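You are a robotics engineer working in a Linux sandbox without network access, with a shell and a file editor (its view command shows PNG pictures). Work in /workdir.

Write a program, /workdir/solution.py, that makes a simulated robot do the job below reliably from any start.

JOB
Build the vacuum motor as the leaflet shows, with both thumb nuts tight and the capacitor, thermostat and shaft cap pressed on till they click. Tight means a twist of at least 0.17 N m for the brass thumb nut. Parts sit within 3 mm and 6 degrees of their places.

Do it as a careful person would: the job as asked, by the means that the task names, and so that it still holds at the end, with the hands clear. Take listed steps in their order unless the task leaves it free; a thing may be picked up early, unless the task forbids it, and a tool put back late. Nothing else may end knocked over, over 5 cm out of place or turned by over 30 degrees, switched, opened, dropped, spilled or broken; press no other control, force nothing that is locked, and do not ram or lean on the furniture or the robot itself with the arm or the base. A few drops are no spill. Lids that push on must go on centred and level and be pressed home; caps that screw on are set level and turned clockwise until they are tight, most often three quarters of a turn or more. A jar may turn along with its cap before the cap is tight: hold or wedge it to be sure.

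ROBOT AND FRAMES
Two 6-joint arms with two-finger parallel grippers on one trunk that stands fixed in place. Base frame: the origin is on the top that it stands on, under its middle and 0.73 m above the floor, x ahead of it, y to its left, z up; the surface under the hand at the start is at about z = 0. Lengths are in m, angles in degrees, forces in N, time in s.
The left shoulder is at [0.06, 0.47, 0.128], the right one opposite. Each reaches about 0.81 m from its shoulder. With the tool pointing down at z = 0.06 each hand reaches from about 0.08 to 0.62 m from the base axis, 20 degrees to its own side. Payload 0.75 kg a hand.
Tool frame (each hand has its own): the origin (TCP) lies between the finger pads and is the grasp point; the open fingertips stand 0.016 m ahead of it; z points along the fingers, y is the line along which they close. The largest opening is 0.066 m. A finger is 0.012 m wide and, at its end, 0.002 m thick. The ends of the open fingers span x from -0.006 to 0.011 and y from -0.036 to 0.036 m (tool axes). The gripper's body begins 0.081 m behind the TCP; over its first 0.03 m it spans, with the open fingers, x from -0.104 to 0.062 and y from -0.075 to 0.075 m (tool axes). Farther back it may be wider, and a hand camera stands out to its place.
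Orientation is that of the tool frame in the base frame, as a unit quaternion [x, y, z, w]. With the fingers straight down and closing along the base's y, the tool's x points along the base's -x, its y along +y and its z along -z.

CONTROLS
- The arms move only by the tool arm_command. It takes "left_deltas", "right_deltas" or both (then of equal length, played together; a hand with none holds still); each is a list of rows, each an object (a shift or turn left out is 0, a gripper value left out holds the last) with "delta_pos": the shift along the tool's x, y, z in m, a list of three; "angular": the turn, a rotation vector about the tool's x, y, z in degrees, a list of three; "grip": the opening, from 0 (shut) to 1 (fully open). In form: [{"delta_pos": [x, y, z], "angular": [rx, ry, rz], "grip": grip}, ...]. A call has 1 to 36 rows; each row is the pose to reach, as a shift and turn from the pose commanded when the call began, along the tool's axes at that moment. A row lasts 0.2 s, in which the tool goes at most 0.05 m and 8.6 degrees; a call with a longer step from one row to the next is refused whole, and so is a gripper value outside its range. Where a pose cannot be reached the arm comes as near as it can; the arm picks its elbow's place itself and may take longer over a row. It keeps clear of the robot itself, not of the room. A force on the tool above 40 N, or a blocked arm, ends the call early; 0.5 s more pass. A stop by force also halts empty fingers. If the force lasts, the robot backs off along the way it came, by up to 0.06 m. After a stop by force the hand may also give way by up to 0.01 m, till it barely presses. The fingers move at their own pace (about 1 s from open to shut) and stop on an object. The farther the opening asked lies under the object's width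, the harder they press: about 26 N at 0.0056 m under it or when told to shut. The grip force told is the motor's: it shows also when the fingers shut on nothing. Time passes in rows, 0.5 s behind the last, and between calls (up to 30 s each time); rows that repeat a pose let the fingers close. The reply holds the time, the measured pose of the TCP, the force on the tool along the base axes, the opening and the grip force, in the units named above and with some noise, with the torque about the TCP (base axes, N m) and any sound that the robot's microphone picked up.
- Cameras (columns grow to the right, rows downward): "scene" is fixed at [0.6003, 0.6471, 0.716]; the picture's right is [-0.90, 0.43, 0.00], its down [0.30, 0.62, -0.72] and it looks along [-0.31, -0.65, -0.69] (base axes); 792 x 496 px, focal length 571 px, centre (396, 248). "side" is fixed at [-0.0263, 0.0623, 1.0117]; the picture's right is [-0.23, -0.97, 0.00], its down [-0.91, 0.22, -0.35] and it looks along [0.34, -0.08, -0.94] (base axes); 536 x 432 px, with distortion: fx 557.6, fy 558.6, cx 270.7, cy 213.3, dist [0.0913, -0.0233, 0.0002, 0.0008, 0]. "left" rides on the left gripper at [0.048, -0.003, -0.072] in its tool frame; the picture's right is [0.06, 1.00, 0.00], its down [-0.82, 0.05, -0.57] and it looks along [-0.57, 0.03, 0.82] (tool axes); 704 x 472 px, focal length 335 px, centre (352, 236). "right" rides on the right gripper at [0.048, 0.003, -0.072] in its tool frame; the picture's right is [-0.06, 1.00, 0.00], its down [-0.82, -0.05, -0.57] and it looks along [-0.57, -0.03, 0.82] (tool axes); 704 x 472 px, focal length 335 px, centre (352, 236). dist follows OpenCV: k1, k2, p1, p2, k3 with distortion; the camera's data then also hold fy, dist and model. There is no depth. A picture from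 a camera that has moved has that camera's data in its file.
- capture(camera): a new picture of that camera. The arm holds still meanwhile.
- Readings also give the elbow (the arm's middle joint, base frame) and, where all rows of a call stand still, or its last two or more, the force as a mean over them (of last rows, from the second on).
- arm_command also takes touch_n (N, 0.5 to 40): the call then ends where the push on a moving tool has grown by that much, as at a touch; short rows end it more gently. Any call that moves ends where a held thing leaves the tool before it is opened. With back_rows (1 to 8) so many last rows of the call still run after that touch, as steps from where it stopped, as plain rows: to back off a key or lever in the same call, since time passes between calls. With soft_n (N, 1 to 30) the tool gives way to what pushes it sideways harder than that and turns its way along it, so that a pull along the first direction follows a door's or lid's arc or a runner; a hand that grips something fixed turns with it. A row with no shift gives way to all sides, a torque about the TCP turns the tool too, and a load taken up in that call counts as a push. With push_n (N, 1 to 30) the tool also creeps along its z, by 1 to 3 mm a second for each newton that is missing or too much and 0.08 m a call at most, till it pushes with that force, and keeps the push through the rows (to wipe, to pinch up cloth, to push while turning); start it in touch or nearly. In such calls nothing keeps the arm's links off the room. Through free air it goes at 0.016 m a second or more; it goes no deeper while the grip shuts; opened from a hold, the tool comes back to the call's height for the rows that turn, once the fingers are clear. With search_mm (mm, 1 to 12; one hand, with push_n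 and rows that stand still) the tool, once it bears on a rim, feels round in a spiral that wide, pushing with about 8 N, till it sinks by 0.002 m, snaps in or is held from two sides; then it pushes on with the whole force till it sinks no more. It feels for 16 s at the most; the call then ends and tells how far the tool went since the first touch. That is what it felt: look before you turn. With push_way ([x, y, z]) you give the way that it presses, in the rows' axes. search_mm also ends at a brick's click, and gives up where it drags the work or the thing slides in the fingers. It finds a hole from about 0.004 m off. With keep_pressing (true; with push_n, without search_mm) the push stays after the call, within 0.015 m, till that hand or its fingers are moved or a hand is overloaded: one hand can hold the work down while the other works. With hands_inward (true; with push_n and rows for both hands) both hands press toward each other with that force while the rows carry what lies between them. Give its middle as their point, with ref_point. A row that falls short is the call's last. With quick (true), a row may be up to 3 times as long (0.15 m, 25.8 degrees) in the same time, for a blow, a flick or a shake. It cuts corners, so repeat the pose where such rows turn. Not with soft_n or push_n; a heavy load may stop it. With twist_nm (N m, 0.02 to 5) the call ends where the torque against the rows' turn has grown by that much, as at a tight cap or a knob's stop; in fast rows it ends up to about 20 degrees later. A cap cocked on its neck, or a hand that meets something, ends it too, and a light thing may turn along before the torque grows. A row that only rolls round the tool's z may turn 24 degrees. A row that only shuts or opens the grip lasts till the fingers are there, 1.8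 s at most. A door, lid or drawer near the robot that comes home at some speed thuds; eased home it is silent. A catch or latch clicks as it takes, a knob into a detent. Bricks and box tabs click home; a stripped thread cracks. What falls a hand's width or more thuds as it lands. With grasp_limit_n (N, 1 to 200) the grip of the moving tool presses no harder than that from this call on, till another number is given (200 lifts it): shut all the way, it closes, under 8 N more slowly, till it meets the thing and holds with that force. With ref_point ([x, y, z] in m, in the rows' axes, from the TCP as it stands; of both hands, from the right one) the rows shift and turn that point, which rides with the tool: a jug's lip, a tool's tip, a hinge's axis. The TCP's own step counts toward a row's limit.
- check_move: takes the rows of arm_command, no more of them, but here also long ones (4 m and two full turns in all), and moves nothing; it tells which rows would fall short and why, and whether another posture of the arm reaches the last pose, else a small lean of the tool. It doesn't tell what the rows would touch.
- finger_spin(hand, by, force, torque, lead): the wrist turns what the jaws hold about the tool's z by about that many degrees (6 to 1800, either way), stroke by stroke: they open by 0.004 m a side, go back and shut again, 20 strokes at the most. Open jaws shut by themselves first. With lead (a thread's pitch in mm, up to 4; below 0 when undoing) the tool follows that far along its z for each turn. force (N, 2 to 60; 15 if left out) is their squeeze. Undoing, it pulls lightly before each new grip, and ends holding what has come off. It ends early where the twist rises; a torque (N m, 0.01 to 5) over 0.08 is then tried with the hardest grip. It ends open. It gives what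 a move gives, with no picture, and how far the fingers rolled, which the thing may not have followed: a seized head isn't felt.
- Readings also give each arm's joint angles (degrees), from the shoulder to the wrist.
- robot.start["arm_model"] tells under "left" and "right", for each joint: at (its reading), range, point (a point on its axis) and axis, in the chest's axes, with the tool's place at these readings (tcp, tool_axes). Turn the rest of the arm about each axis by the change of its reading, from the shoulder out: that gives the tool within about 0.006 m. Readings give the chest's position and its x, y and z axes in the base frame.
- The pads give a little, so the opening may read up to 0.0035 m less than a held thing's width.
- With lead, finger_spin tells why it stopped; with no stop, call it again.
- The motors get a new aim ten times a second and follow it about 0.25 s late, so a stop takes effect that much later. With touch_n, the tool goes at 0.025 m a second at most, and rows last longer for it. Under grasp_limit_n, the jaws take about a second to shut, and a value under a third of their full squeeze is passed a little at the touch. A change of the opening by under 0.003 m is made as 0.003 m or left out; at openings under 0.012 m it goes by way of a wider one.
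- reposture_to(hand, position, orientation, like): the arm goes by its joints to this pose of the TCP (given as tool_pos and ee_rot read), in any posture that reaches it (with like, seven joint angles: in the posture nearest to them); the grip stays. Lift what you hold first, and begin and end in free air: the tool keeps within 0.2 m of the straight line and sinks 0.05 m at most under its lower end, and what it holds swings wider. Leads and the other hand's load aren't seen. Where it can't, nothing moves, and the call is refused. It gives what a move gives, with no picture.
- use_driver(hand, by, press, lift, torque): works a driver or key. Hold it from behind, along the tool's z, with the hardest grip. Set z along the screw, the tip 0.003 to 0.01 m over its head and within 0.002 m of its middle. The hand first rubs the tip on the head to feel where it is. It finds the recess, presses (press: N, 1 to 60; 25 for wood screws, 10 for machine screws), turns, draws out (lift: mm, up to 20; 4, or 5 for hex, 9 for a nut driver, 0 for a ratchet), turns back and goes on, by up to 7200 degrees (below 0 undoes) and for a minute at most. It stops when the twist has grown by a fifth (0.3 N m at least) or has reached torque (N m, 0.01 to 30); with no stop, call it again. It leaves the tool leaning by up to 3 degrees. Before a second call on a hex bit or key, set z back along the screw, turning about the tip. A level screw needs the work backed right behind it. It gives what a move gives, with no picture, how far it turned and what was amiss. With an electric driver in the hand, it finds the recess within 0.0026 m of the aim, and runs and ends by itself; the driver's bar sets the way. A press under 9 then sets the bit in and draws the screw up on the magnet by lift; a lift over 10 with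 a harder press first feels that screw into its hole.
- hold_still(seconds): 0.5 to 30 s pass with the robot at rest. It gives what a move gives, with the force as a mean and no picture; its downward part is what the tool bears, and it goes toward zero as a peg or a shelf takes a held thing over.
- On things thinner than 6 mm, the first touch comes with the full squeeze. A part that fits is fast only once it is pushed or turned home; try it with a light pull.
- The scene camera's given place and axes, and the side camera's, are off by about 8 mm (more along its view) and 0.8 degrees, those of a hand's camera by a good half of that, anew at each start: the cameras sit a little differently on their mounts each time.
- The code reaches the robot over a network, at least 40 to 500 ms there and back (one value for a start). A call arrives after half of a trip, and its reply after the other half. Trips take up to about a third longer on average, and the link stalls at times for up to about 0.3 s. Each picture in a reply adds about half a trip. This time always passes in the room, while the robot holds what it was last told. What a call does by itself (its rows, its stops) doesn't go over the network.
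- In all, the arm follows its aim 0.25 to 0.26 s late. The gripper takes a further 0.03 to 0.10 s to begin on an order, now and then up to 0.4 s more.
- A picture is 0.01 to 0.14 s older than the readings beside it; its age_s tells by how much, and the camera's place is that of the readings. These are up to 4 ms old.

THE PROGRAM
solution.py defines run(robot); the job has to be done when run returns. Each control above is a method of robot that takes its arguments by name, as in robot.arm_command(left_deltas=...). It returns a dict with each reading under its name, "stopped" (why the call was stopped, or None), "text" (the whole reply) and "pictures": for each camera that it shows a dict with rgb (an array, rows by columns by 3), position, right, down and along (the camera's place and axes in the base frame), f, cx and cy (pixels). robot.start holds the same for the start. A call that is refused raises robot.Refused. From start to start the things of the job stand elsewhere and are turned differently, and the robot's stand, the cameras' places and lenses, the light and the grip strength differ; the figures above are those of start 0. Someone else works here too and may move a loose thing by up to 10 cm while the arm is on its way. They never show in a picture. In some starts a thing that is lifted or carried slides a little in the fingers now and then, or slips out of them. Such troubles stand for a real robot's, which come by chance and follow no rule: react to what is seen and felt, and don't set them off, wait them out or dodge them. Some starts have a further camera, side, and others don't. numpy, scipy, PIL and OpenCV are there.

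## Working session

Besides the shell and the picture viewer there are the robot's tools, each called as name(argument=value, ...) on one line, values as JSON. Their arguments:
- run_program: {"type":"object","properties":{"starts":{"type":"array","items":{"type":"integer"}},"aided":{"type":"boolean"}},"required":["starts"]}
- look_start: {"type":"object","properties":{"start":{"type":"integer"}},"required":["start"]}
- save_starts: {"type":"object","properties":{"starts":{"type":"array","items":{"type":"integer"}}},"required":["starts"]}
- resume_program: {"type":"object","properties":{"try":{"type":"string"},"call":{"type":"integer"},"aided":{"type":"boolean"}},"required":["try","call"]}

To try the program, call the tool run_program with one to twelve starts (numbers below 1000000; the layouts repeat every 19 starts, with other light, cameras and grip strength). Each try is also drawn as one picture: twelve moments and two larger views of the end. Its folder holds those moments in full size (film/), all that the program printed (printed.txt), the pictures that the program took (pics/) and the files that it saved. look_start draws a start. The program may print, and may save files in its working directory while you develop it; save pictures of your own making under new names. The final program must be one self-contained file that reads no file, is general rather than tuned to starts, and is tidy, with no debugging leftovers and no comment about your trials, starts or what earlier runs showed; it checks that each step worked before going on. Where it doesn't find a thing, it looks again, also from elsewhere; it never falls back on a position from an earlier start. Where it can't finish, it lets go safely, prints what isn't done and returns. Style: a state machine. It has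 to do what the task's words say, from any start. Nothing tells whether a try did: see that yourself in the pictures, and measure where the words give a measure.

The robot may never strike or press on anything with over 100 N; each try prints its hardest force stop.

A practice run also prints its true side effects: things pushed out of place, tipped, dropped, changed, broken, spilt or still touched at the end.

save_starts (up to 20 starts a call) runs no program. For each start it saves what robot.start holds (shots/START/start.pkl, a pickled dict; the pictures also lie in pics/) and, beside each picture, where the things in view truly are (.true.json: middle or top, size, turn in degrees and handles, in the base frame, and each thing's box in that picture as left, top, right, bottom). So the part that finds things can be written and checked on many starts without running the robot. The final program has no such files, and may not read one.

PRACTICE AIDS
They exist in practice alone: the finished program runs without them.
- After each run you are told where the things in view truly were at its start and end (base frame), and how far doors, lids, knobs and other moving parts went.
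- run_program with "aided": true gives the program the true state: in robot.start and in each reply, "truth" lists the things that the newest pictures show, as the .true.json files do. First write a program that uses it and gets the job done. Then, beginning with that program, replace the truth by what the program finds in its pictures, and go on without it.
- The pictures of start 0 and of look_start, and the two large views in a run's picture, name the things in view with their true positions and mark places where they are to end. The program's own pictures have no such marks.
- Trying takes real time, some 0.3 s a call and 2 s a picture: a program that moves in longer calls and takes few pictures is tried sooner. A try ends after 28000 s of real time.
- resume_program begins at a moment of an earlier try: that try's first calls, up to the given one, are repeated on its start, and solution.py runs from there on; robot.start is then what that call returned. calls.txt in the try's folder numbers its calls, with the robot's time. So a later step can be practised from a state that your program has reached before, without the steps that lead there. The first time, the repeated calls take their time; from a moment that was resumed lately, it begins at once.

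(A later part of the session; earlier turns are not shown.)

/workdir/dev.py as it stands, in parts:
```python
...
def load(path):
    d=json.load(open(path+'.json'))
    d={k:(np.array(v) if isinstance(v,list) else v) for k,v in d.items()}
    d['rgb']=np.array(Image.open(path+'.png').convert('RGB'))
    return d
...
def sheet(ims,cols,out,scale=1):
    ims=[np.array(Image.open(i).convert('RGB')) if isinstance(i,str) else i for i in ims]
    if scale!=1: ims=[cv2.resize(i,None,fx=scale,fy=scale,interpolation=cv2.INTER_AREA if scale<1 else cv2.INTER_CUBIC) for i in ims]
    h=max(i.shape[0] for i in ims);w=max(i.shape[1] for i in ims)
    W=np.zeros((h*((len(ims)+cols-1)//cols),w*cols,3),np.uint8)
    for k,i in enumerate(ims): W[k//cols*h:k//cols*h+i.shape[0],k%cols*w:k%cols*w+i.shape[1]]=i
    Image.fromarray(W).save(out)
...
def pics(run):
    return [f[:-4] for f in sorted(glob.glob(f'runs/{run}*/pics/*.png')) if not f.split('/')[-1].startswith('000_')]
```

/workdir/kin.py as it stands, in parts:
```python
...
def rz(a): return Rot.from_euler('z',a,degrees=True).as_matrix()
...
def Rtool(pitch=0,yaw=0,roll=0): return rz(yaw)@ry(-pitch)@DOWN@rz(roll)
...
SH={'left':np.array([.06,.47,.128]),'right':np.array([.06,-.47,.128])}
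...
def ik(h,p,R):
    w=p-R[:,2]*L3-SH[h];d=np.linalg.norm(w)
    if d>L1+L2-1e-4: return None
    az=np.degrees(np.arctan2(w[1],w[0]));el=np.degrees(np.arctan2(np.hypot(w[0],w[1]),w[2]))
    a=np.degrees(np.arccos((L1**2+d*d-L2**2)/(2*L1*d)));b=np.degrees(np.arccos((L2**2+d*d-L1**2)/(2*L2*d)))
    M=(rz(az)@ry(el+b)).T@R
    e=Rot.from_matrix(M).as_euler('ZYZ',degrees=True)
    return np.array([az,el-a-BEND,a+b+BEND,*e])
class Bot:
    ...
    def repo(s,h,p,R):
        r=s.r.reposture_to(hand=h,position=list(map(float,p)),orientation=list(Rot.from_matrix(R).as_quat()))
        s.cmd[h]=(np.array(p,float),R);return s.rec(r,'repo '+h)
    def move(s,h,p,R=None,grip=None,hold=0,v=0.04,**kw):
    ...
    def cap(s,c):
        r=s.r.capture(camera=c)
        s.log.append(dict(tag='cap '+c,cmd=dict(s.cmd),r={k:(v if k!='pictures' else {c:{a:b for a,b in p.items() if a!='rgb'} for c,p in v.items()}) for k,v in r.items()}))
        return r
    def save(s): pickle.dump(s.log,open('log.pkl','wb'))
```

View /workdir/v/a.png

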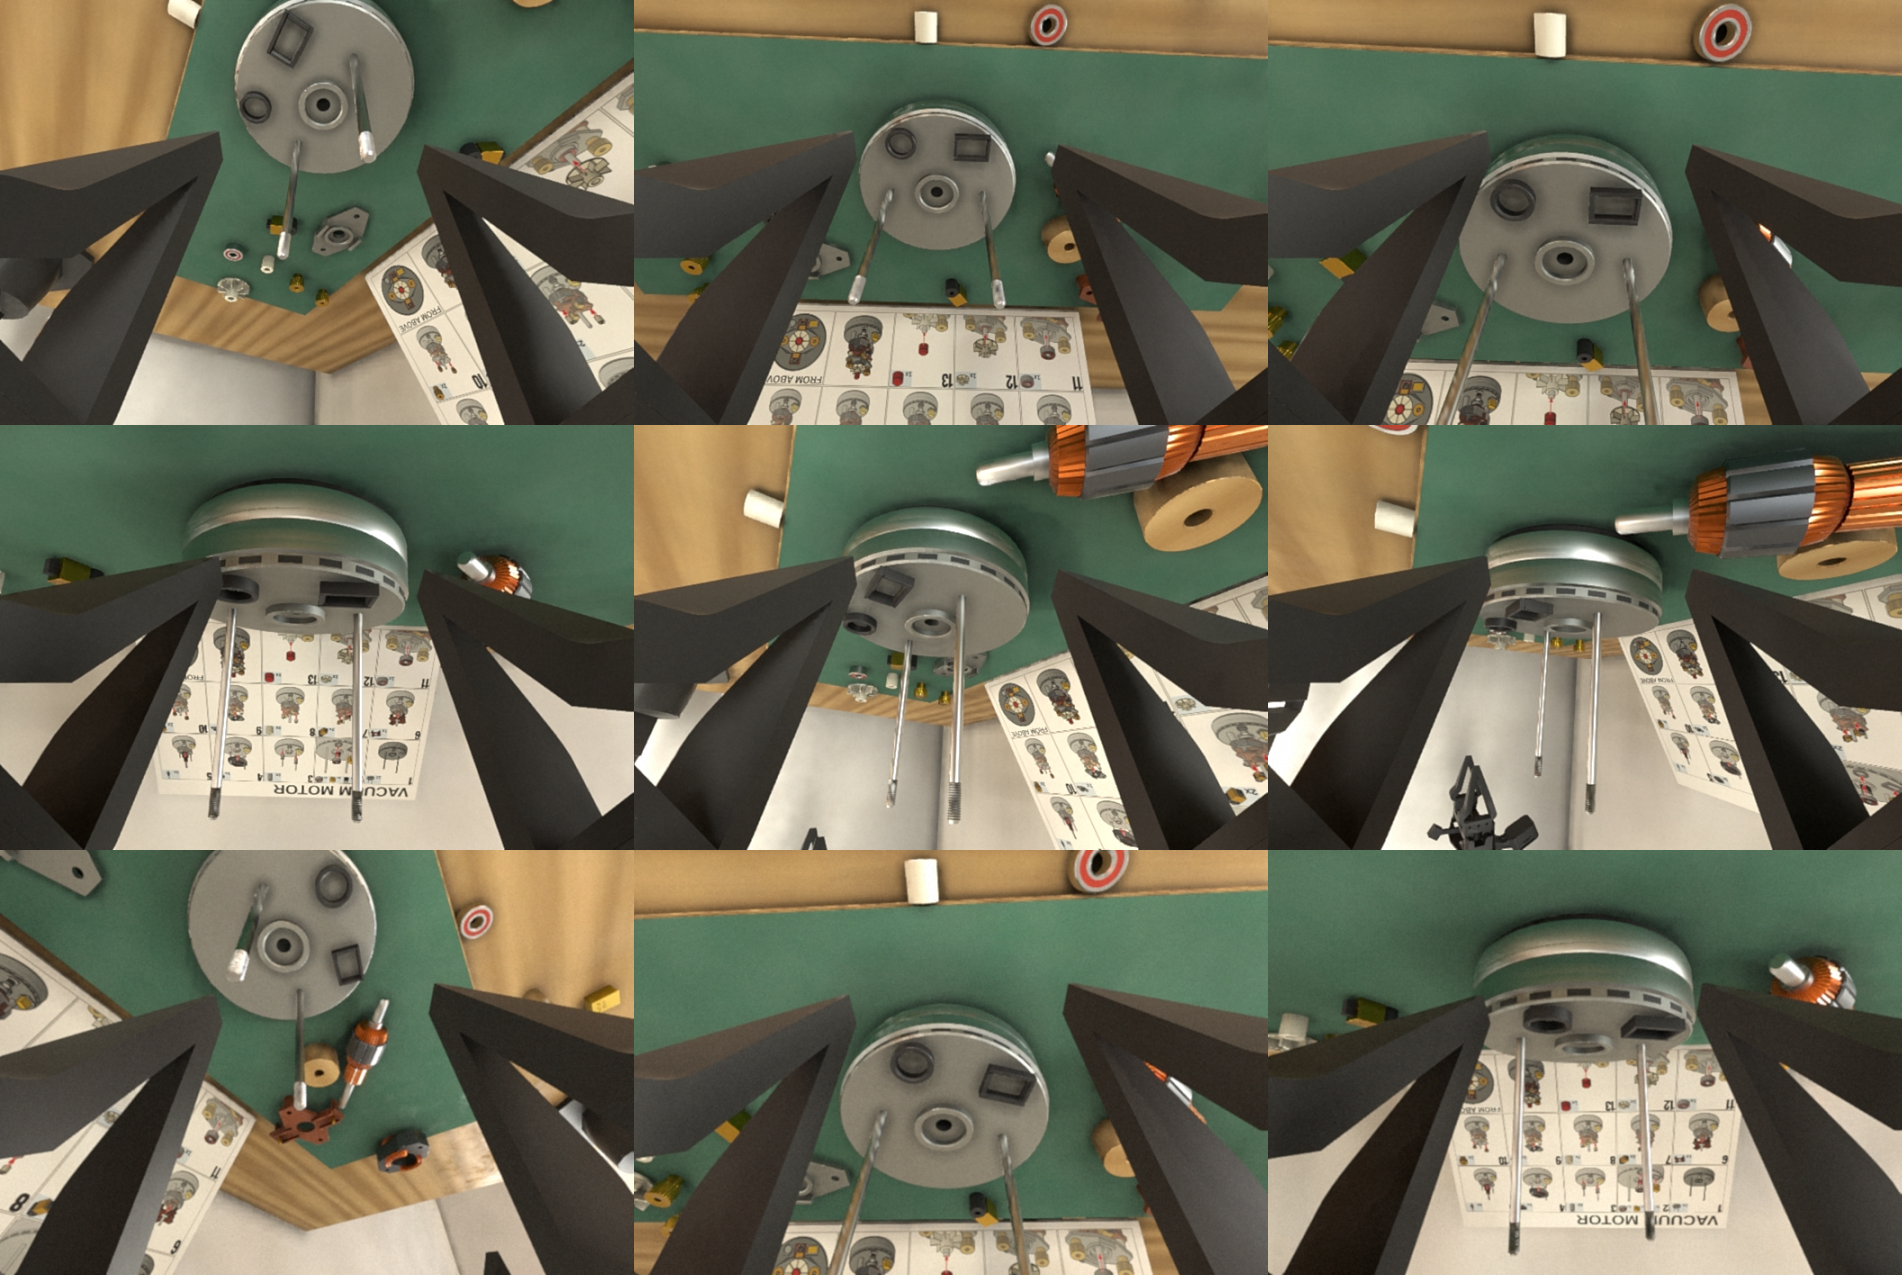

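```bash
cd /workdir; mkdir -p src; cat > src/10_geom.py <<'EOF'
import math

import cv2
import numpy as np
from scipy.optimize import linear_sum_assignment
from scipy.spatial.transform import Rotation

MM = 0.001
X, Y, Z = np.eye(3)


# ---------------------------------------------------------------- poses

def turn(vector):
    """Rotation matrix of a rotation vector in radians."""
    return cv2.Rodrigues(np.asarray(vector, float))[0]


def turn_vector(rotation):
    return Rotation.from_matrix(rotation).as_rotvec()


def about(axis, degrees):
    return turn(np.asarray(axis, float) * math.radians(degrees))


def pose(rotation=np.eye(3), position=(0, 0, 0)):
    result = np.eye(4)
    result[:3, :3], result[:3, 3] = rotation, position
    return result


def shift(x=0.0, y=0.0, z=0.0):
    return pose(position=(x, y, z))


def inverse(frame):
    return pose(frame[:3, :3].T, -frame[:3, :3].T @ frame[:3, 3])


def apply(frame, points):
    return np.asarray(points) @ frame[:3, :3].T + frame[:3, 3]


def unit(vector):
    return vector / (np.linalg.norm(vector, axis=-1, keepdims=True) + 1e-12)


def angle_between(a, b):
    return math.degrees(math.acos(np.clip(unit(a) @ unit(b), -1, 1)))


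def swing(a, b):
    """The shortest rotation that takes direction a to direction b."""
    axis = np.cross(a, b)
    if np.linalg.norm(axis) < 1e-9:
        axis = np.cross(a, X if abs(unit(a)[0]) < 0.9 else Y)
    return about(unit(axis), angle_between(a, b))


def nudge(frame, step):
    """The frame shifted by step[:3] and turned about its own origin by step[3:]."""
    return pose(turn(step[3:]) @ frame[:3, :3], frame[:3, 3] + step[:3])


def gap(start, goal):
    """The step that nudges start onto goal."""
    return np.r_[goal[:3, 3] - start[:3, 3], turn_vector(goal[:3, :3] @ start[:3, :3].T)]


def wrap(degrees, period=360):
    return (degrees + period / 2) % period - period / 2


def heading(vector):
    return math.degrees(math.atan2(vector[1], vector[0]))


EOF
cat > src/20_shape.py <<'EOF'
# ---------------------------------------------------------------- shapes

class Solid:
    """A convex body along z with round holes through it; it is given in millimetres."""

    def __init__(self, low, high, paint, side=None, radius=None, at=(0, 0), outline=None, holes=(), taper=None):
        self.low, self.high = low * MM, high * MM
        self.paint, self.side = paint, side or paint
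        self.holes = np.array(holes, float).reshape(-1, 3) * MM
        self.round = outline is None
        if self.round:
            self.at = np.array(at, float) * MM
            self.radii = np.array([radius, taper or radius]) * MM
        else:
            self.outline = np.array(outline, float) * MM
            along = unit(np.roll(self.outline, -1, 0) - self.outline)
            self.normals = np.c_[along[:, 1], -along[:, 0]]
            self.offsets = (self.normals * self.outline).sum(1)

    def contains(self, points):
        flat = points[:, :2]
        inside = (points[:, 2] > self.low) & (points[:, 2] < self.high)
        if self.round:
            inside &= np.linalg.norm(flat - self.at, axis=1) < np.interp(points[:, 2], (self.low, self.high), self.radii)
        else:
            inside &= (flat @ self.normals.T < self.offsets).all(1)
        for x, y, radius in self.holes:
            inside &= np.hypot(flat[:, 0] - x, flat[:, 1] - y) > radius
        return inside

    def passage(self, points, rays):
        """How far each unit ray from a point runs through the body."""
        def in_circle(centre, radius):
            offset = points[:, :2] - centre
            a = (rays[:, :2] ** 2).sum(1) + 1e-12
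            b = (offset * rays[:, :2]).sum(1)
            root = np.sqrt(np.maximum(b * b - a * ((offset ** 2).sum(1) - radius ** 2), 0))
            return (-b - root) / a, (-b + root) / a

        ends = (np.array([[self.low], [self.high]]) - points[:, 2]) / (rays[:, 2] + 1e-12)
        enter, leave = np.maximum(ends.min(0), 0), ends.max(0)
        if self.round:
            near, far = in_circle(self.at, self.radii.min() - 0.1 * MM)
        else:
            slope = rays[:, :2] @ self.normals.T + 1e-12
            hit = (self.offsets - 0.1 * MM - points[:, :2] @ self.normals.T) / slope
            near, far = np.where(slope < 0, hit, -1).max(1), np.where(slope > 0, hit, 1).min(1)
        enter, leave = np.maximum(enter, near), np.minimum(leave, far)
        length = leave - enter
        for x, y, radius in self.holes:
            near, far = in_circle((x, y), radius + 0.1 * MM)
            length = length - np.maximum(np.minimum(leave, far) - np.maximum(enter, near), 0)
        return length

    def rim(self, level, step):
        """Points and outward normals round the outside, at a level from 0 (bottom) to 1 (top)."""
        height = self.low + level * (self.high - self.low)
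        if self.round:
            return circle(self.at, np.interp(level, (0, 1), self.radii), height, step)
        points, normals = [], []
        for start, end, normal in zip(self.outline, np.roll(self.outline, -1, 0), self.normals):
            for share in spread(np.linalg.norm(end - start), step):
                points.append([*(start + share * (end - start)), height])
                normals.append([*normal, 0])
        return np.array(points), np.array(normals)


def spread(length, step):
    count = max(1, round(length / step))
    return (np.arange(count) + 0.5) / count


def circle(centre, radius, height, step):
    angles = 2 * np.pi * spread(max(2 * np.pi * radius, 14 * step), step)
    normals = np.c_[np.cos(angles), np.sin(angles), 0 * angles]
    return normals * radius + [*centre, height], normals


def disc(diameter, low, high, paint, side=None, bore=0, at=(0, 0), top=None):
    holes = [(*at, bore / 2)] if bore else []
    return Solid(low, high, paint, side, radius=diameter / 2, at=at, holes=holes, taper=top and top / 2)


def block(xs, ys, low, high, paint, side=None, holes=()):
    outline = [(xs[0], ys[0]), (xs[1], ys[0]), (xs[1], ys[1]), (xs[0], ys[1])]
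    return Solid(low, high, paint, side, outline=outline, holes=holes)


def plate(corners, low, high, paint, side=None, holes=()):
    """A plate that is the same in all four quadrants; corners lists those of the first."""
    half = list(corners) + [(-x, y) for x, y in reversed(corners) if x]
    return Solid(low, high, paint, side, outline=half + [(-x, -y) for x, y in half], holes=holes)


class Shape:
    """Solids joined into one thing, with samples of its edges and of its painted faces."""

    def __init__(self, *solids, step=1.5):
        self.solids, self.step = solids, step * MM
        self.edges, self.tangents = self._sample_edges()
        self.faces, self.normals, self.paints = self._sample_faces()
        rims = np.vstack([solid.rim(level, self.step)[0] for solid in solids for level in (0, 1)])
        self.hull = np.vstack([rims, self.faces])
        self.box = np.array([rims.min(0), rims.max(0)])
        self.centre = self.box.mean(0)
        self.radius = np.linalg.norm(rims - self.centre, axis=1).max()

    def contains(self, points, solids=None):
        inside = np.zeros(len(points), bool)
        for solid in self.solids if solids is None else solids:
            inside |= solid.contains(points)
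        return inside

    def hides(self, points, eye):
        rays = unit(eye - points)
        hidden = np.zeros(len(points), bool)
        for solid in self.solids:
            hidden |= solid.passage(points, rays) > 0.4 * MM
        return hidden

    def _sample_edges(self):
        points, tangents = [], []
        for solid in self.solids:
            alike = [other for other in self.solids if other is not solid and other.paint == solid.paint]
            for level, up in ((0, -Z), (1, Z)):
                rims = [solid.rim(level, self.step)]
                for x, y, radius in solid.holes:
                    rim, normals = circle((x, y), radius, solid.high if level else solid.low, self.step)
                    rims.append((rim, -normals))
                for rim, normals in rims:
                    beside = self.contains(rim + 0.3 * MM * (normals - up), alike)
                    beyond = self.contains(rim + 0.3 * MM * (up - normals), alike)
                    across = self.contains(rim + 0.3 * MM * (up + normals), alike)
                    crease = ~beside & ~beyond | (beside ^ beyond) & across
                    points.append(rim[crease])
                    tangents.append(np.cross(Z, normals[crease]))
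            if not solid.round:
                heights = solid.low + spread(solid.high - solid.low, self.step) * (solid.high - solid.low)
                line = np.array([[*corner, height] for corner in solid.outline for height in heights])
                points.append(line)
                tangents.append(np.tile(Z, (len(line), 1)))
        return np.vstack(points), np.vstack(tangents)

    def _sample_faces(self):
        points, normals, paints = [], [], []
        step = 1.3 * self.step
        for solid in self.solids:
            for level in spread(solid.high - solid.low, step):
                rim, outward = solid.rim(level, step)
                points.append(rim), normals.append(outward), paints.extend([solid.side] * len(rim))
            for level, up in ((0, -Z), (1, Z)):
                rim = solid.rim(level, step)[0]
                low, size = rim.min(0), np.ptp(rim, axis=0)
                grid = low + size * [[u, v, 0] for u in spread(size[0], step) for v in spread(size[1], step)]
                for aside in (X, -X, Y, -Y):
                    grid = grid[solid.contains(grid - 0.05 * MM * up + 0.5 * MM * aside)]
                points.append(grid), normals.append(np.tile(up, (len(grid), 1))), paints.extend([solid.paint] * len(grid))
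        points, normals = np.vstack(points), np.vstack(normals)
        bare = ~self.contains(points + 0.3 * MM * normals)
        return points[bare], normals[bare], np.array(paints)[bare]

    def outline(self, eye):
        """All edge samples as seen from the eye, those where round sides turn away included."""
        points, tangents = [self.edges], [self.tangents]
        for solid in self.solids:
            if solid.round and np.linalg.norm(eye[:2] - solid.at) > 1.05 * solid.radii.max():
                toward = eye[:2] - solid.at
                aside = math.acos(solid.radii.mean() / np.linalg.norm(toward))
                for sign in (-1, 1):
                    angle = math.atan2(toward[1], toward[0]) + sign * aside
                    ends = [[*(solid.at + radius * np.array([math.cos(angle), math.sin(angle)])), height]
                            for radius, height in zip(solid.radii, (solid.low, solid.high))]
                    along = np.subtract(ends[1], ends[0])
                    line = ends[0] + spread(solid.high - solid.low, self.step)[:, None] * along
                    points.append(line)
                    tangents.append(np.tile(unit(along), (len(line), 1)))
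        return np.vstack(points), np.vstack(tangents)


EOF
cat > meas.py <<'EOF'
from dev import *
def campose(p):
    T=np.eye(4);T[:3,:3]=Rot.from_matrix(np.c_[p['right'],p['down'],p['along']]).as_matrix();T[:3,3]=p['position'];return T
def rect(p,T,half,res=8,z=0):
    "rectify picture p on the plane z of frame T (cam frame), half-size in mm"
    n=int(2*half*res);g=(np.arange(n)+.5)/res-half
    P=np.stack([*np.meshgrid(g,-g),np.full((n,n),z)],-1)*.001
    Q=P@T[:3,:3].T+T[:3,3]
    u=Q[...,0]/Q[...,2]*p['f']+p['cx']-.5;v=Q[...,1]/Q[...,2]*p['f']+p['cy']-.5
    im=cv2.remap(p['rgb'],u.astype('f'),v.astype('f'),cv2.INTER_CUBIC)
    o=im.copy()
    for k in range(-int(half//10)*10,int(half)+1,10):
        c=int((k+half)*res);cv2.line(o,(c,0),(c,n),(255,255,0) if k==0 else (0,255,255),1);cv2.line(o,(0,c),(n,c),(255,255,0) if k==0 else (0,255,255),1)
    return cv2.addWeighted(im,.7,o,.3,0)
EOF
python3 -c "
from dev import *
F=pics('004')
a=load(F[29])['rgb'][120:380,170:490];b=load(F[31])['rgb'][40:460,170:490]
c=load(F[26])['rgb'][0:300,220:480]
sheet([cv2.resize(x,None,fx=2.4,fy=2.4,interpolation=cv2.INTER_CUBIC) for x in(a,b)],2,'v/a.png')"
```

```text
(no output)
```

View /workdir/v/a.png

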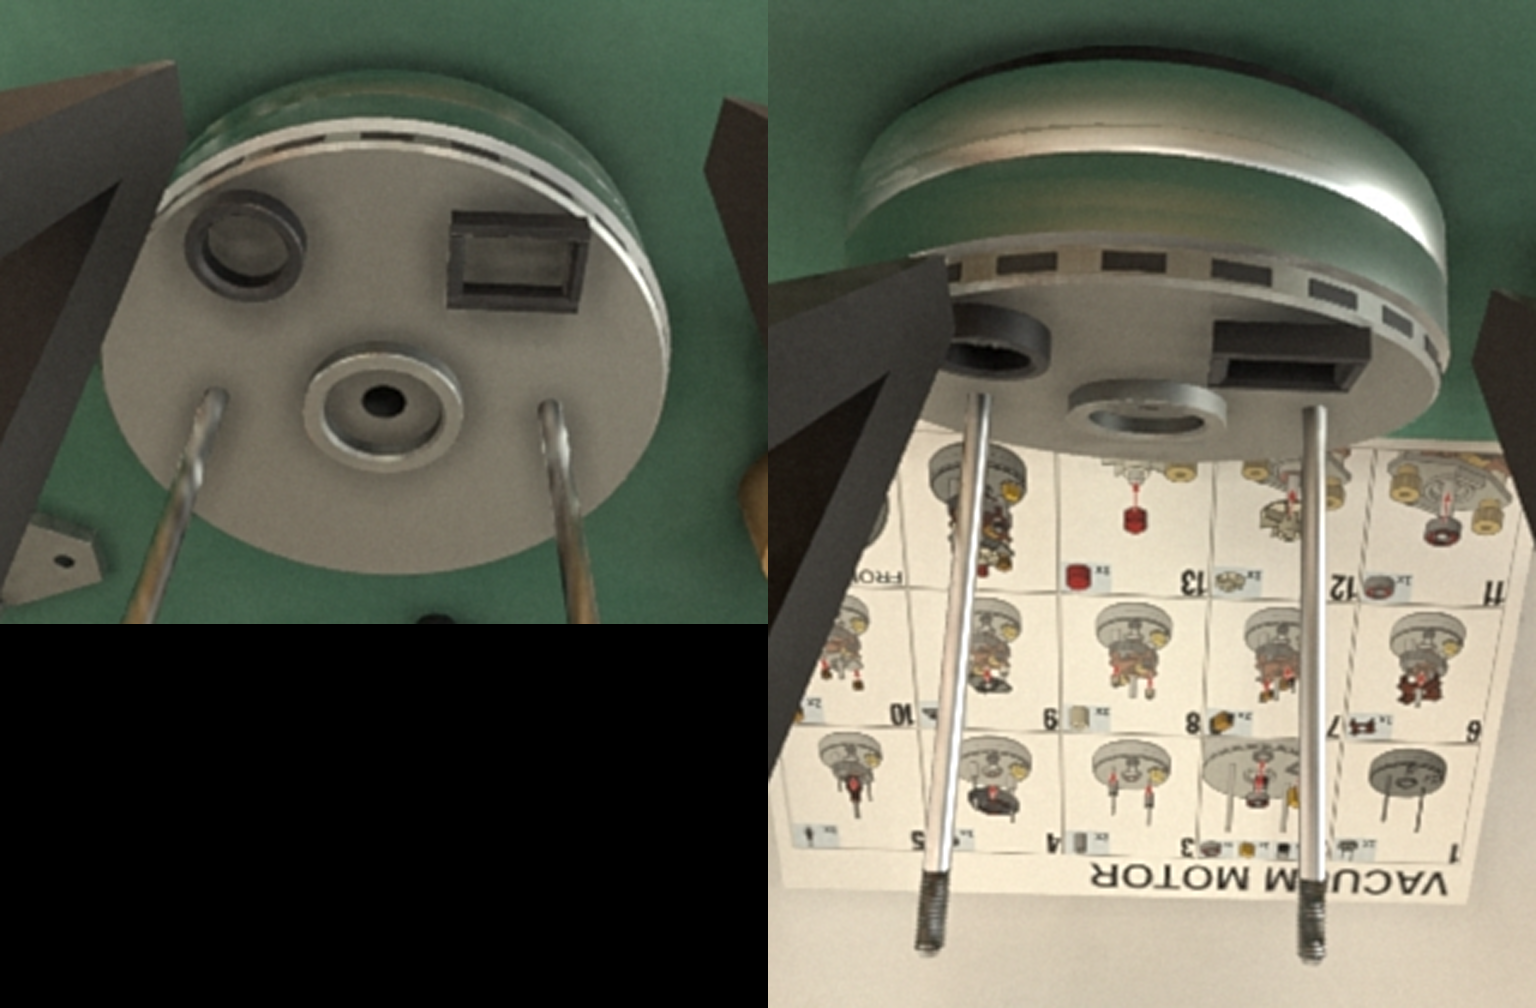

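```bash
cd /workdir; cat > src/40_see.py <<'EOF'
# ---------------------------------------------------------------- pictures

class Picture:
    """A hand camera's picture. Poses that its methods take and give are in the camera's frame."""

    def __init__(self, data):
        self.rgb = np.asarray(data["rgb"])[..., :3]
        self.focal, self.middle = data["f"], np.array([data["cx"], data["cy"]]) - 0.5
        axes = Rotation.from_matrix(np.c_[data["right"], data["down"], data["along"]]).as_matrix()
        self.read = pose(axes, data["position"])
        self.tone = np.log(cv2.GaussianBlur(self.rgb.astype(np.float32), (0, 0), 0.7) + 25)
        self.free = np.ones(self.rgb.shape[:2], np.uint8)
        across = cv2.Sobel(self.tone, -1, 1, 0, scale=1 / 8)
        down = cv2.Sobel(self.tone, -1, 0, 1, scale=1 / 8)
        self.slopes = np.dstack([(across * across).mean(2), (across * down).mean(2), (down * down).mean(2)])

    def project(self, points):
        return points[..., :2] / np.maximum(points[..., 2:], 0.005) * self.focal + self.middle

    def rays(self, pixels):
        flat = (np.asarray(pixels, float) - self.middle) / self.focal
        return np.concatenate([flat, np.ones_like(flat[..., :1])], -1)

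    @staticmethod
    def sample(layer, pixels, smooth=cv2.INTER_LINEAR):
        flat = pixels.reshape(-1, 2).astype(np.float32)
        padded = np.vstack([flat, np.zeros((-len(flat) % 512 + 512, 2), np.float32)])
        values = cv2.remap(layer, padded.reshape(-1, 512, 2), None, smooth, borderMode=cv2.BORDER_CONSTANT)
        return values.reshape(-1, *layer.shape[2:])[:len(flat)].reshape(*pixels.shape[:-1], *layer.shape[2:])

    def in_view(self, pixels):
        size = np.array(self.free.shape[::-1])
        inside = ((pixels > 3) & (pixels < size - 4)).all(-1)
        return inside & (self.sample(self.free, pixels, cv2.INTER_NEAREST) > 0)

    def across(self, points, tangents):
        """Unit normals, in the picture, of edges through the points."""
        along = unit(self.project(points + 0.1 * MM * tangents) - self.project(points))
        return np.stack([-along[..., 1], along[..., 0]], -1)

    def contrast(self, pixels, normals):
        """From 0 to 1: how clear an edge with that normal is at each pixel."""
        xx, xy, yy = np.moveaxis(self.sample(self.slopes, pixels), -1, 0)
        u, v = normals[..., 0], normals[..., 1]
        square = xx * u * u + 2 * xy * u * v + yy * v * v
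        return np.maximum(2 * square - xx - yy, 0) / (xx + yy + CLEAR_EDGE ** 2)


CLEAR_EDGE = 0.035


def hidden(points, bodies):
    """Which points (camera frame) lie behind one of the bodies, given as (shape, pose)."""
    covered = np.zeros(len(points), bool)
    for shape, frame in bodies:
        centre, rays = apply(frame, shape.centre), unit(points)
        near = ~covered & (np.linalg.norm(np.cross(rays, centre), axis=1) < shape.radius)
        if near.any():
            back = inverse(frame)
            covered[near] = shape.hides(apply(back, points[near]), back[:3, 3])
    return covered


def visible_edges(picture, members, frame, screens=(), limit=700):
    """The edge samples in sight of rigidly joined (shape, place) members, in their common frame."""
    points, tangents = [], []
    for shape, place in members:
        edge, along = shape.outline(inverse(frame @ place)[:3, 3])
        points.append(apply(place, edge)), tangents.append(along @ place[:3, :3].T)
    points, tangents = np.vstack(points), np.vstack(tangents)
    seen = apply(frame, points)
    keep = (seen[:, 2] > 0.02) & (np.linalg.norm(np.cross(tangents @ frame[:3, :3].T, unit(seen)), axis=1) > 0.3)
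    keep[keep] = ~hidden(seen[keep], [(shape, frame @ place) for shape, place in members] + list(screens))
    index = np.flatnonzero(keep)
    index = index[np.linspace(0, len(index) - 1, min(limit, len(index))).astype(int)]
    return points[index], tangents[index]


def edge_scores(picture, points, tangents, frames):
    """For each pose, the mean contrast along the edges and the share of them that is in view."""
    frames = np.asarray(frames)
    seen = points @ frames[:, :3, :3].transpose(0, 2, 1) + frames[:, None, :3, 3]
    pixels = picture.project(seen)
    normals = picture.across(seen, tangents @ frames[:, :3, :3].transpose(0, 2, 1))
    shown = picture.in_view(pixels)
    return (picture.contrast(pixels, normals) * shown).sum(1) / (shown.sum(1) + 10), shown.sum(1) / max(len(points), 1)


def best_slide(picture, points, tangents, frame, reach, step=1.5):
    """The shift in pixels, up to reach, that lays the edges best on those of the picture."""
    seen = apply(frame, points)
    pixels, normals = picture.project(seen), picture.across(seen, tangents @ frame[:3, :3].T)
    line = np.arange(-(reach // step), reach // step + 1) * step
    slides = np.stack(np.meshgrid(line, line), -1).reshape(-1, 2)
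    every = max(1, len(pixels) * len(slides) // 400000)
    moved = pixels[::every] + slides[:, None]
    shown = picture.in_view(moved)
    scores = (picture.contrast(moved, normals[::every]) * shown).sum(1) / (shown.sum(1) + 0.15 * shown.shape[1] + 5)
    return slides[np.argmax(scores * (1 - 0.1 * (slides ** 2).sum(1) / reach ** 2))]


def edge_pulls(picture, points, tangents, frame, reach):
    """For each edge sample: the way in pixels to the nearest clear edge, its weight, and its rate with a nudge."""
    seen = apply(frame, points)
    pixels, normals = picture.project(seen), picture.across(seen, tangents @ frame[:3, :3].T)
    offsets = np.arange(-2 * reach - 2, 2 * reach + 3) / 2
    along = normals[:, ::-1] * [-1, 1]
    lines = pixels[:, None] + offsets[None, :, None] * normals[:, None]
    profile = sum(picture.sample(picture.tone, lines + k * along[:, None]) for k in (-1.2, 0, 1.2)) / 3
    slope = np.sqrt(((profile[:, 2:] - profile[:, :-2]) ** 2).mean(2))
    before, here, after = slope[:, :-2], slope[:, 1:-1], slope[:, 2:]
    offsets = offsets[2:-2]
    clear = here ** 2 / (here ** 2 + CLEAR_EDGE ** 2) * ((here >= before) & (here > after))
    rows, best = np.arange(len(points)), np.argmax(clear * np.exp(-0.7 * (offsets / reach) ** 2), 1)
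    fine = 0.25 * (before - after)[rows, best] / np.minimum((before - 2 * here + after)[rows, best], -1e-6)
    pull = offsets[best] + np.clip(fine, -0.5, 0.5)
    weight = clear[rows, best] * picture.in_view(pixels) * picture.in_view(pixels + pull[:, None] * normals)
    depth = seen[:, 2:]
    rate = np.c_[normals, -(normals * seen[:, :2]).sum(1, keepdims=True) / depth] * picture.focal / depth
    return pull, weight, np.c_[rate, np.cross(seen - frame[:3, 3], rate)]


def certainty(shifts, turns, axes=np.eye(3)):
    """The information matrix of a nudge known to so many millimetres and degrees along the axes."""
    spreads = np.r_[np.broadcast_to(shifts, 3) * MM, np.radians(np.broadcast_to(turns, 3))]
    both = np.kron(np.eye(2), axes)
    return both @ np.diag(spreads ** -2.0) @ both.T


class Fit:
    """A pose found in a picture: score tells how well the edges agree, shown how much of them is in view."""

    def __init__(self, frame, information, score, shown):
        self.frame, self.information, self.score, self.shown = frame, information, score, shown


def fit(picture, members, expected, prior, screens=(), slide=0, start=None, reaches=(4, 3, 2, 2, 1.5)):
    """Lays the members' edges on those of the picture, held near the expected pose by the prior."""
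    frame = expected if start is None else start
    points, tangents = visible_edges(picture, members, frame, screens)
    if len(points) < 12:
        return Fit(frame, prior, 0.0, 0.0)
    if slide:
        seen = apply(frame, points)
        spot = picture.project(seen.mean(0))
        moved = picture.rays(spot + best_slide(picture, points, tangents, frame, slide))
        frame = pose(swing(picture.rays(spot), moved)) @ frame
    for number, reach in enumerate(reaches):
        if number == 2:
            points, tangents = visible_edges(picture, members, frame, screens)
            if len(points) < 12:
                return Fit(frame, prior, 0.0, 0.0)
        pull, weight, rate = edge_pulls(picture, points, tangents, frame, reach)
        offset, step = gap(frame, expected), np.zeros(6)
        for _ in range(4):
            trust = weight / (1 + ((pull - rate @ step) / (0.3 * reach)) ** 2) ** 2 / max(2.0, len(points) / 120)
            information = rate.T @ (rate * trust[:, None]) + prior
            step = np.linalg.solve(information, rate.T @ (trust * pull) + prior @ offset)
        frame = nudge(frame, step)
    score, shown = edge_scores(picture, points, tangents, [frame])
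    return Fit(frame, information, score[0], shown[0])


EOF
cat > src/30_parts.py <<'EOF'
# ---------------------------------------------------------------- the parts
DECK=39.5
def housing(deck=39.5,D=128,sp=37,ring=(35,27.5,6),th=(22,-41,22,16,7),cp=(-22,-39,26,18,7),stud=5):
    x,y,w,d,h=cp
    return Shape(disc(D,deck-6,deck,'grey','steel',bore=10),
        disc(132,6,deck-6,'steel'),
        disc(ring[0],deck,deck+ring[2],'grey',bore=ring[1]),
        disc(th[2],deck,deck+th[4],'black',bore=th[3],at=th[:2]),
        block((x-w/2,x+w/2),(y-d/2,y-d/2+2.5),deck,deck+h,'black'),block((x-w/2,x+w/2),(y+d/2-2.5,y+d/2),deck,deck+h,'black'),
        block((x-w/2,x-w/2+2.5),(y-d/2,y+d/2),deck,deck+h,'black'),block((x+w/2-2.5,x+w/2),(y-d/2,y+d/2),deck,deck+h,'black'),
        disc(stud,deck,159,'steel',at=(sp,0)),disc(stud,deck,159,'steel',at=(-sp,0)),step=2)
EOF
cat >> dev.py <<'EOF'
def src(*names):
    g={}
    for f in sorted(glob.glob('/workdir/src/*.py')):
        if not names or f.split('/')[-1][:2] in names: exec(compile(open(f).read(),f,'exec'),g)
    import types;m=types.ModuleType('m');m.__dict__.update(g);m.G=g;return m
def overlay(m,pic,bodies,k=2,crop=None,screens=()):
    im=cv2.resize(pic.rgb,None,fx=k,fy=k,interpolation=cv2.INTER_CUBIC);allp=[]
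    for j,(mem,fr) in enumerate(bodies):
        P,T=m.visible_edges(pic,mem,fr,screens,limit=3000)
        uv=pic.project(m.apply(fr,P));allp.append(uv)
        for u,v in (uv+.5)*k-.5:
            if abs(u)<1e4 and abs(v)<1e4: cv2.circle(im,(int(round(u*16)),int(round(v*16))),10,[(255,0,255),(0,255,255),(255,255,0),(0,0,255)][j%4],-1,cv2.LINE_AA,4)
    if crop:
        uv=allp[0];c=(uv.min(0)+uv.max(0))/2*k;x0=int(np.clip(c[0]-crop/2,0,im.shape[1]-crop));y0=int(np.clip(c[1]-crop/2,0,max(0,im.shape[0]-crop)))
        im=im[y0:y0+crop,x0:x0+crop]
    return im
EOF
cat > t1.py <<'EOF'
from dev import *
m=src();F=pics('004')
H=m.housing();W=m.pose(m.about(m.Z,-90),(.32,-.01,.012))
out=[]
for i in (26,27,28,29,30,31,32,33,34):
    p=m.Picture(load(F[i]));e=m.inverse(p.read)@W
    f=m.fit(p,[(H,np.eye(4))],e,m.certainty(30,10),slide=30,reaches=(8,6,4,3,2,2,1.5))
    C=W@m.inverse(f.frame);g=m.gap(p.read,C)
    print(i,round(f.score,2),g[:3]*1000,np.degrees(g[3:]))
    out.append(overlay(m,p,[([(H,np.eye(4))],f.frame)],2,620))
sheet([out[i] for i in(0,2,3,4,5,7)],3,'v/a.png')
EOF
python3 t1.py
```

```text
26 0.61 [-0.7868 -0.6113  2.486 ] [-1.6636  0.9982 -0.2824]
27 0.58 [ 5.1963 -0.5086  6.5396] [-0.626   2.3065 -0.8668]
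28 0.6 [ 4.9267 -2.005   6.3586] [-1.2181  1.7206 -0.1022]
29 0.57 [ 2.8718 -2.5391  5.3987] [-1.3318  1.4545  0.3289]
30 0.49 [0.4928 1.4944 4.9741] [-0.8146  1.5504 -1.3192]
31 0.47 [-1.0794 -4.9749  4.2472] [0.2402 1.8222 1.6278]
32 0.27 [ 2.66   -2.3275  1.0783] [-0.7201  0.4896 -0.8822]
33 0.5 [ 0.5115 -1.1583  2.972 ] [-0.8396 -0.006  -0.7368]
34 0.53 [-0.1372 -2.0513  4.9204] [-0.3972  0.1019  0.7412]
```

View /workdir/v/a.png

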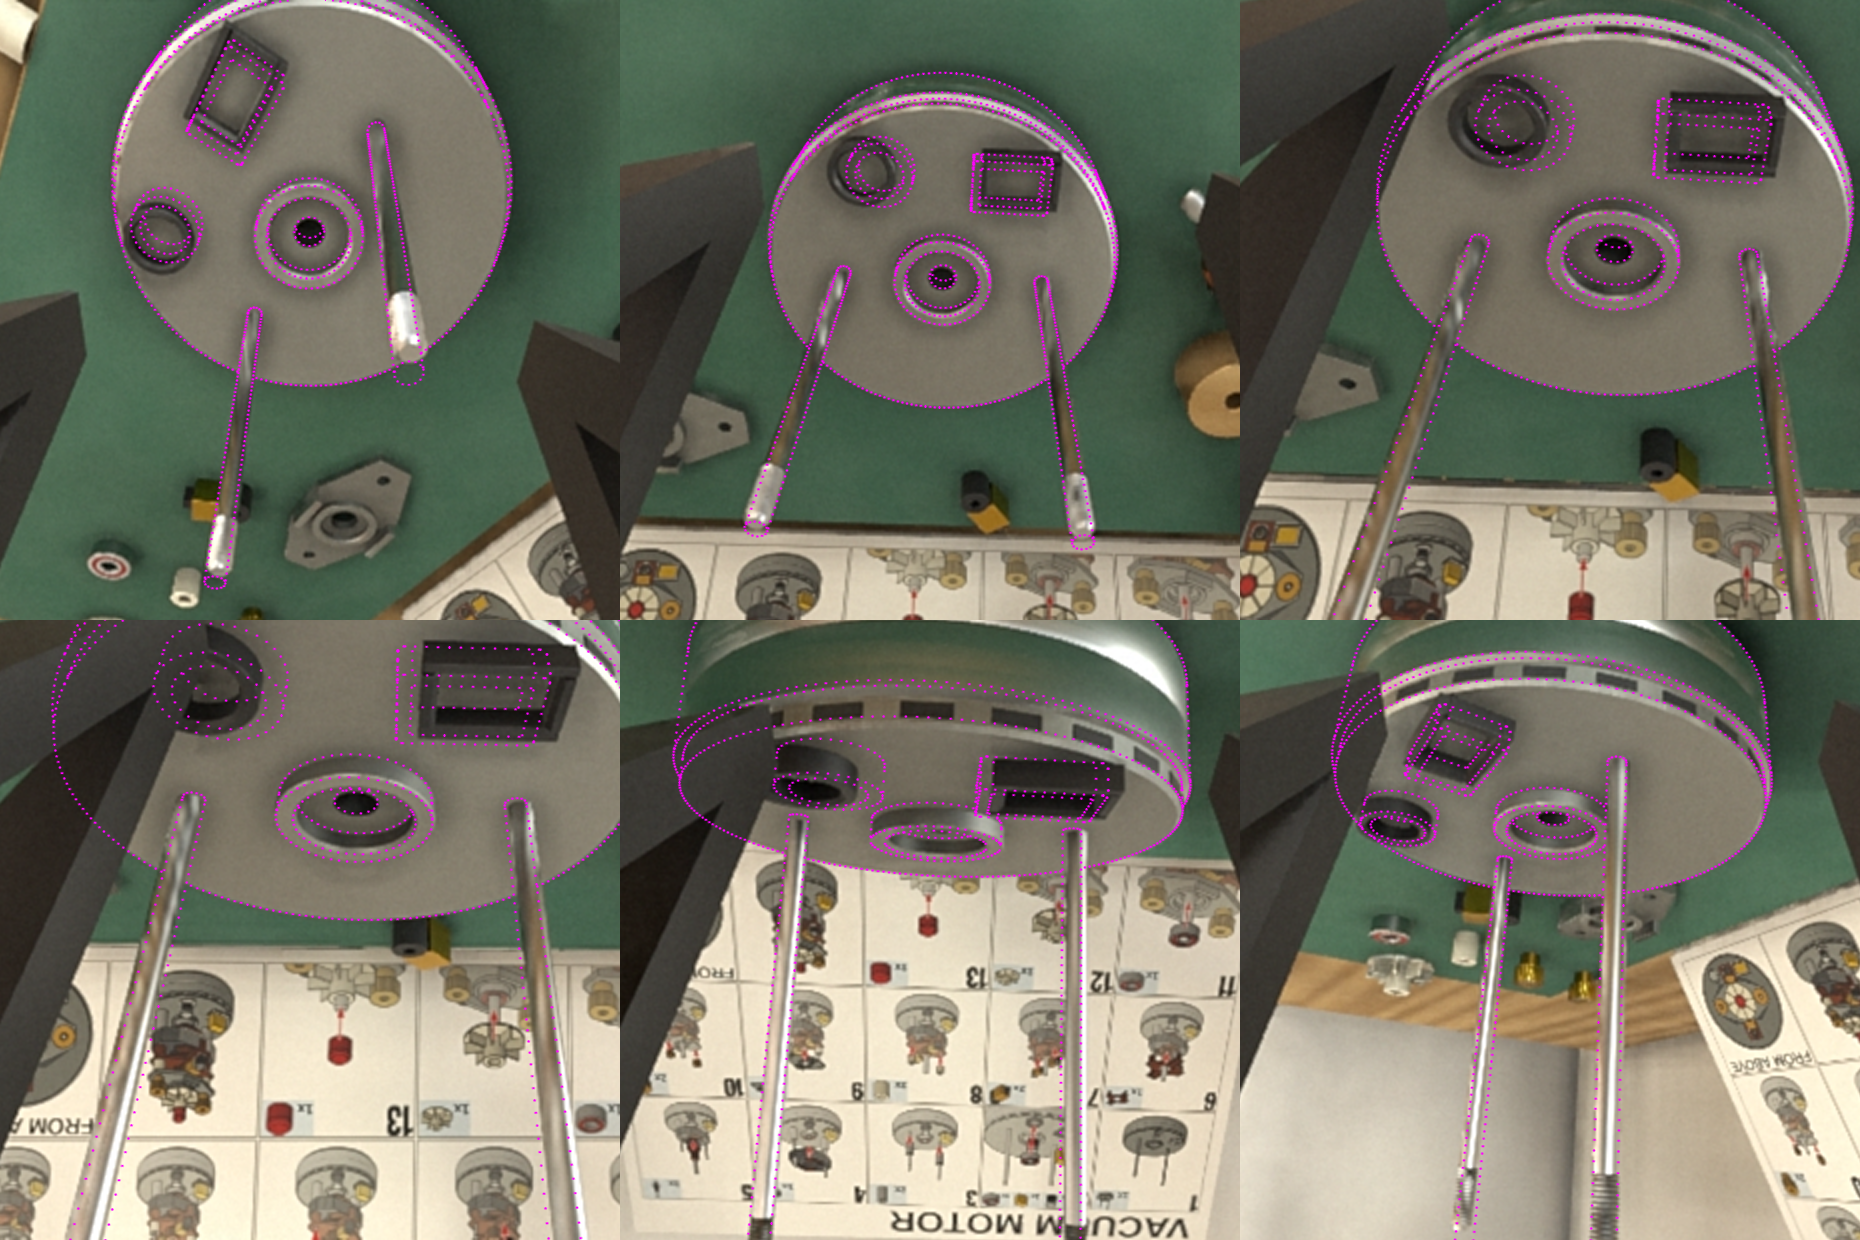

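```bash
cd /workdir; cat > exp.py <<'EOF'
def run(robot):
    b=Bot(robot);t0=time.time()
    b.repo('right',[0.25,-0.3,0.25],Rtool(0,40));b.repo('left',[0.25,0.3,0.25],Rtool(0,-40))
    for h in SH:
        sg=1 if h=='left' else -1
        b.move(h,[0.2,0.25*sg,0.2],Rtool(-10,-60*sg))
        for g in(1,.75,.5,.25,0,1):
            b.move(h,b.cmd[h][0],grip=g,hold=5);b.cap(h);print(len(b.log),h,'grip',g,b.last[h+'_width'])
    # look at the left hand
    b.move('right',[0.15,-0.2,0.2],Rtool(60,90))
    b.move('right',[0.15,0.0,0.235],Rtool(60,90))
    for roll,g in((0,1),(90,1),(90,.25),(0,0.25),(-90,1),(-160,1)):
        b.move('left',[0.15,0.16,0.16],Rtool(0,-90,roll),grip=g,hold=5);b.cap('right');print(len(b.log),'hand',roll,g)
    b.move('left',[0.15,0.16,0.16],Rtool(0,-90,0))
    b.move('right',[0.2,-0.3,0.22],Rtool(10,40))
    rng=np.random.default_rng(1);H=np.array([.27,-.01,.052])
    for h in SH:
        sg=1 if h=='left' else -1
        az=np.degrees(np.arctan2(H[1]-SH[h][1],H[0]-SH[h][0]))
        b.move(h,[0.22,0.1*sg,0.22],Rtool(15,az))
        n=0
        while n<22:
            R=Rtool(rng.uniform(-10,45),az+rng.uniform(-35,35),rng.uniform(-60,60))
            p=H-R@np.array([rng.uniform(-.09,-.0),rng.uniform(-.02,.02),rng.uniform(.15,.19)])
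            q=ik(h,p,R)
            if q is None or q[2]<25 or p[2]<0.205 or abs(q[4])<15: continue
            n+=1;b.move(h,p,R,hold=1);b.cap(h)
        p=H-Rtool(20,az)@[-.03,0,.17];b.move(h,p,Rtool(20,az))
        for ax in range(3):
            for st in(1,1,-1,-1,-1,-1,1,1):
                p=p+0.004*st*(rz(az)@np.eye(3)[ax]);b.move(h,p);b.cap(h)
        b.move(h,[0.2,0.3*sg,0.22],Rtool(10,-40*sg))
    b.save();print(time.time()-t0)
EOF
cat kin.py exp.py > solution.py
```

```text
(no output)
```

run_program(starts=[1])

```text
start 1: the program ran to its end; ended at 224 s after 234 calls; force stops 0; side effects: none; picture: runs/005_start1/film.png
truly, at the start (base frame, m): motor housing middle [0.27, -0.01, 0.092], turned -90.0 degrees; ball bearing middle [0.158, -0.193, 0.013], turned -160.0 degrees; ball bearing middle [0.155, -0.026, 0.012], turned 162.0 degrees; long steel spacer middle [0.238, 0.392, 0.016], turned 98.0 degrees; short nylon spacer middle [0.155, -0.247, 0.01], turned -107.0 degrees; long steel spacer middle [0.132, 0.336, 0.016], turned -179.0 degrees; short nylon spacer middle [0.366, -0.295, 0.022], turned -13.0 degrees; field coil middle [0.341, 0.307, 0.03], turned -19.0 degrees; armature middle [0.442, 0.053, 0.031], turned 163.0 degrees; brush plate middle [0.41, 0.205, 0.029], turned -90.0 degrees; carbon brush middle [0.454, -0.006, 0.021], turned -5.0 degrees; carbon brush middle [0.306, -0.125, 0.021], turned -165.0 degrees; end bracket middle [0.405, -0.118, 0.019], turned -73.0 degrees; cooling fan middle [0.298, -0.389, 0.024], turned 42.0 degrees; brass thumb nut middle [0.225, -0.169, 0.023], turned 87.0 degrees; brass thumb nut middle [0.411, -0.25, 0.023], turned -48.0 degrees
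truly, at the end (base frame, m): motor housing middle [0.27, -0.01, 0.092], turned -90.0 degrees; ball bearing middle [0.158, -0.193, 0.013], turned -160.0 degrees; ball bearing middle [0.155, -0.026, 0.012], turned 162.0 degrees; long steel spacer middle [0.238, 0.392, 0.016], turned 98.0 degrees; short nylon spacer middle [0.155, -0.247, 0.01], turned -107.0 degrees; long steel spacer middle [0.132, 0.336, 0.016], turned -179.0 degrees; short nylon spacer middle [0.366, -0.295, 0.022], turned -13.0 degrees; field coil middle [0.341, 0.307, 0.03], turned -19.0 degrees; armature middle [0.442, 0.053, 0.031], turned 163.0 degrees; brush plate middle [0.41, 0.205, 0.029], turned -90.0 degrees; carbon brush middle [0.454, -0.006, 0.021], turned -5.0 degrees; carbon brush middle [0.306, -0.125, 0.021], turned -165.0 degrees; end bracket middle [0.405, -0.118, 0.019], turned -73.0 degrees; cooling fan middle [0.298, -0.389, 0.024], turned 42.0 degrees; brass thumb nut middle [0.225, -0.169, 0.023], turned 87.0 degrees; brass thumb nut middle [0.411, -0.25, 0.023], turned -48.0 degrees
5 left grip 1 0.066
7 left grip 0.75 0.0499
9 left grip 0.5 0.0331
11 left grip 0.25 0.017
13 left grip 0 0.0
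15 left grip 1 0.0655
18 right grip 1 0.066
20 right grip 0.75 0.0499
22 right grip 0.5 0.0331
24 right grip 0.25 0.017
26 right grip 0 0.0
28 right grip 1 0.0655
32 hand 0 1
34 hand 90 1
36 hand 90 0.25
38 hand 0 0.25
40 hand -90 1
42 hand -160 1
141.48936223983765
```

```bash
cd /workdir; python3 -c "
from dev import *
F=pics('005');print(len(F))
sheet([F[i]+'.png' for i in(0,2,4,12,13,14,15,16,17)],3,'v/a.png',0.9)
"
```

```text
110
```

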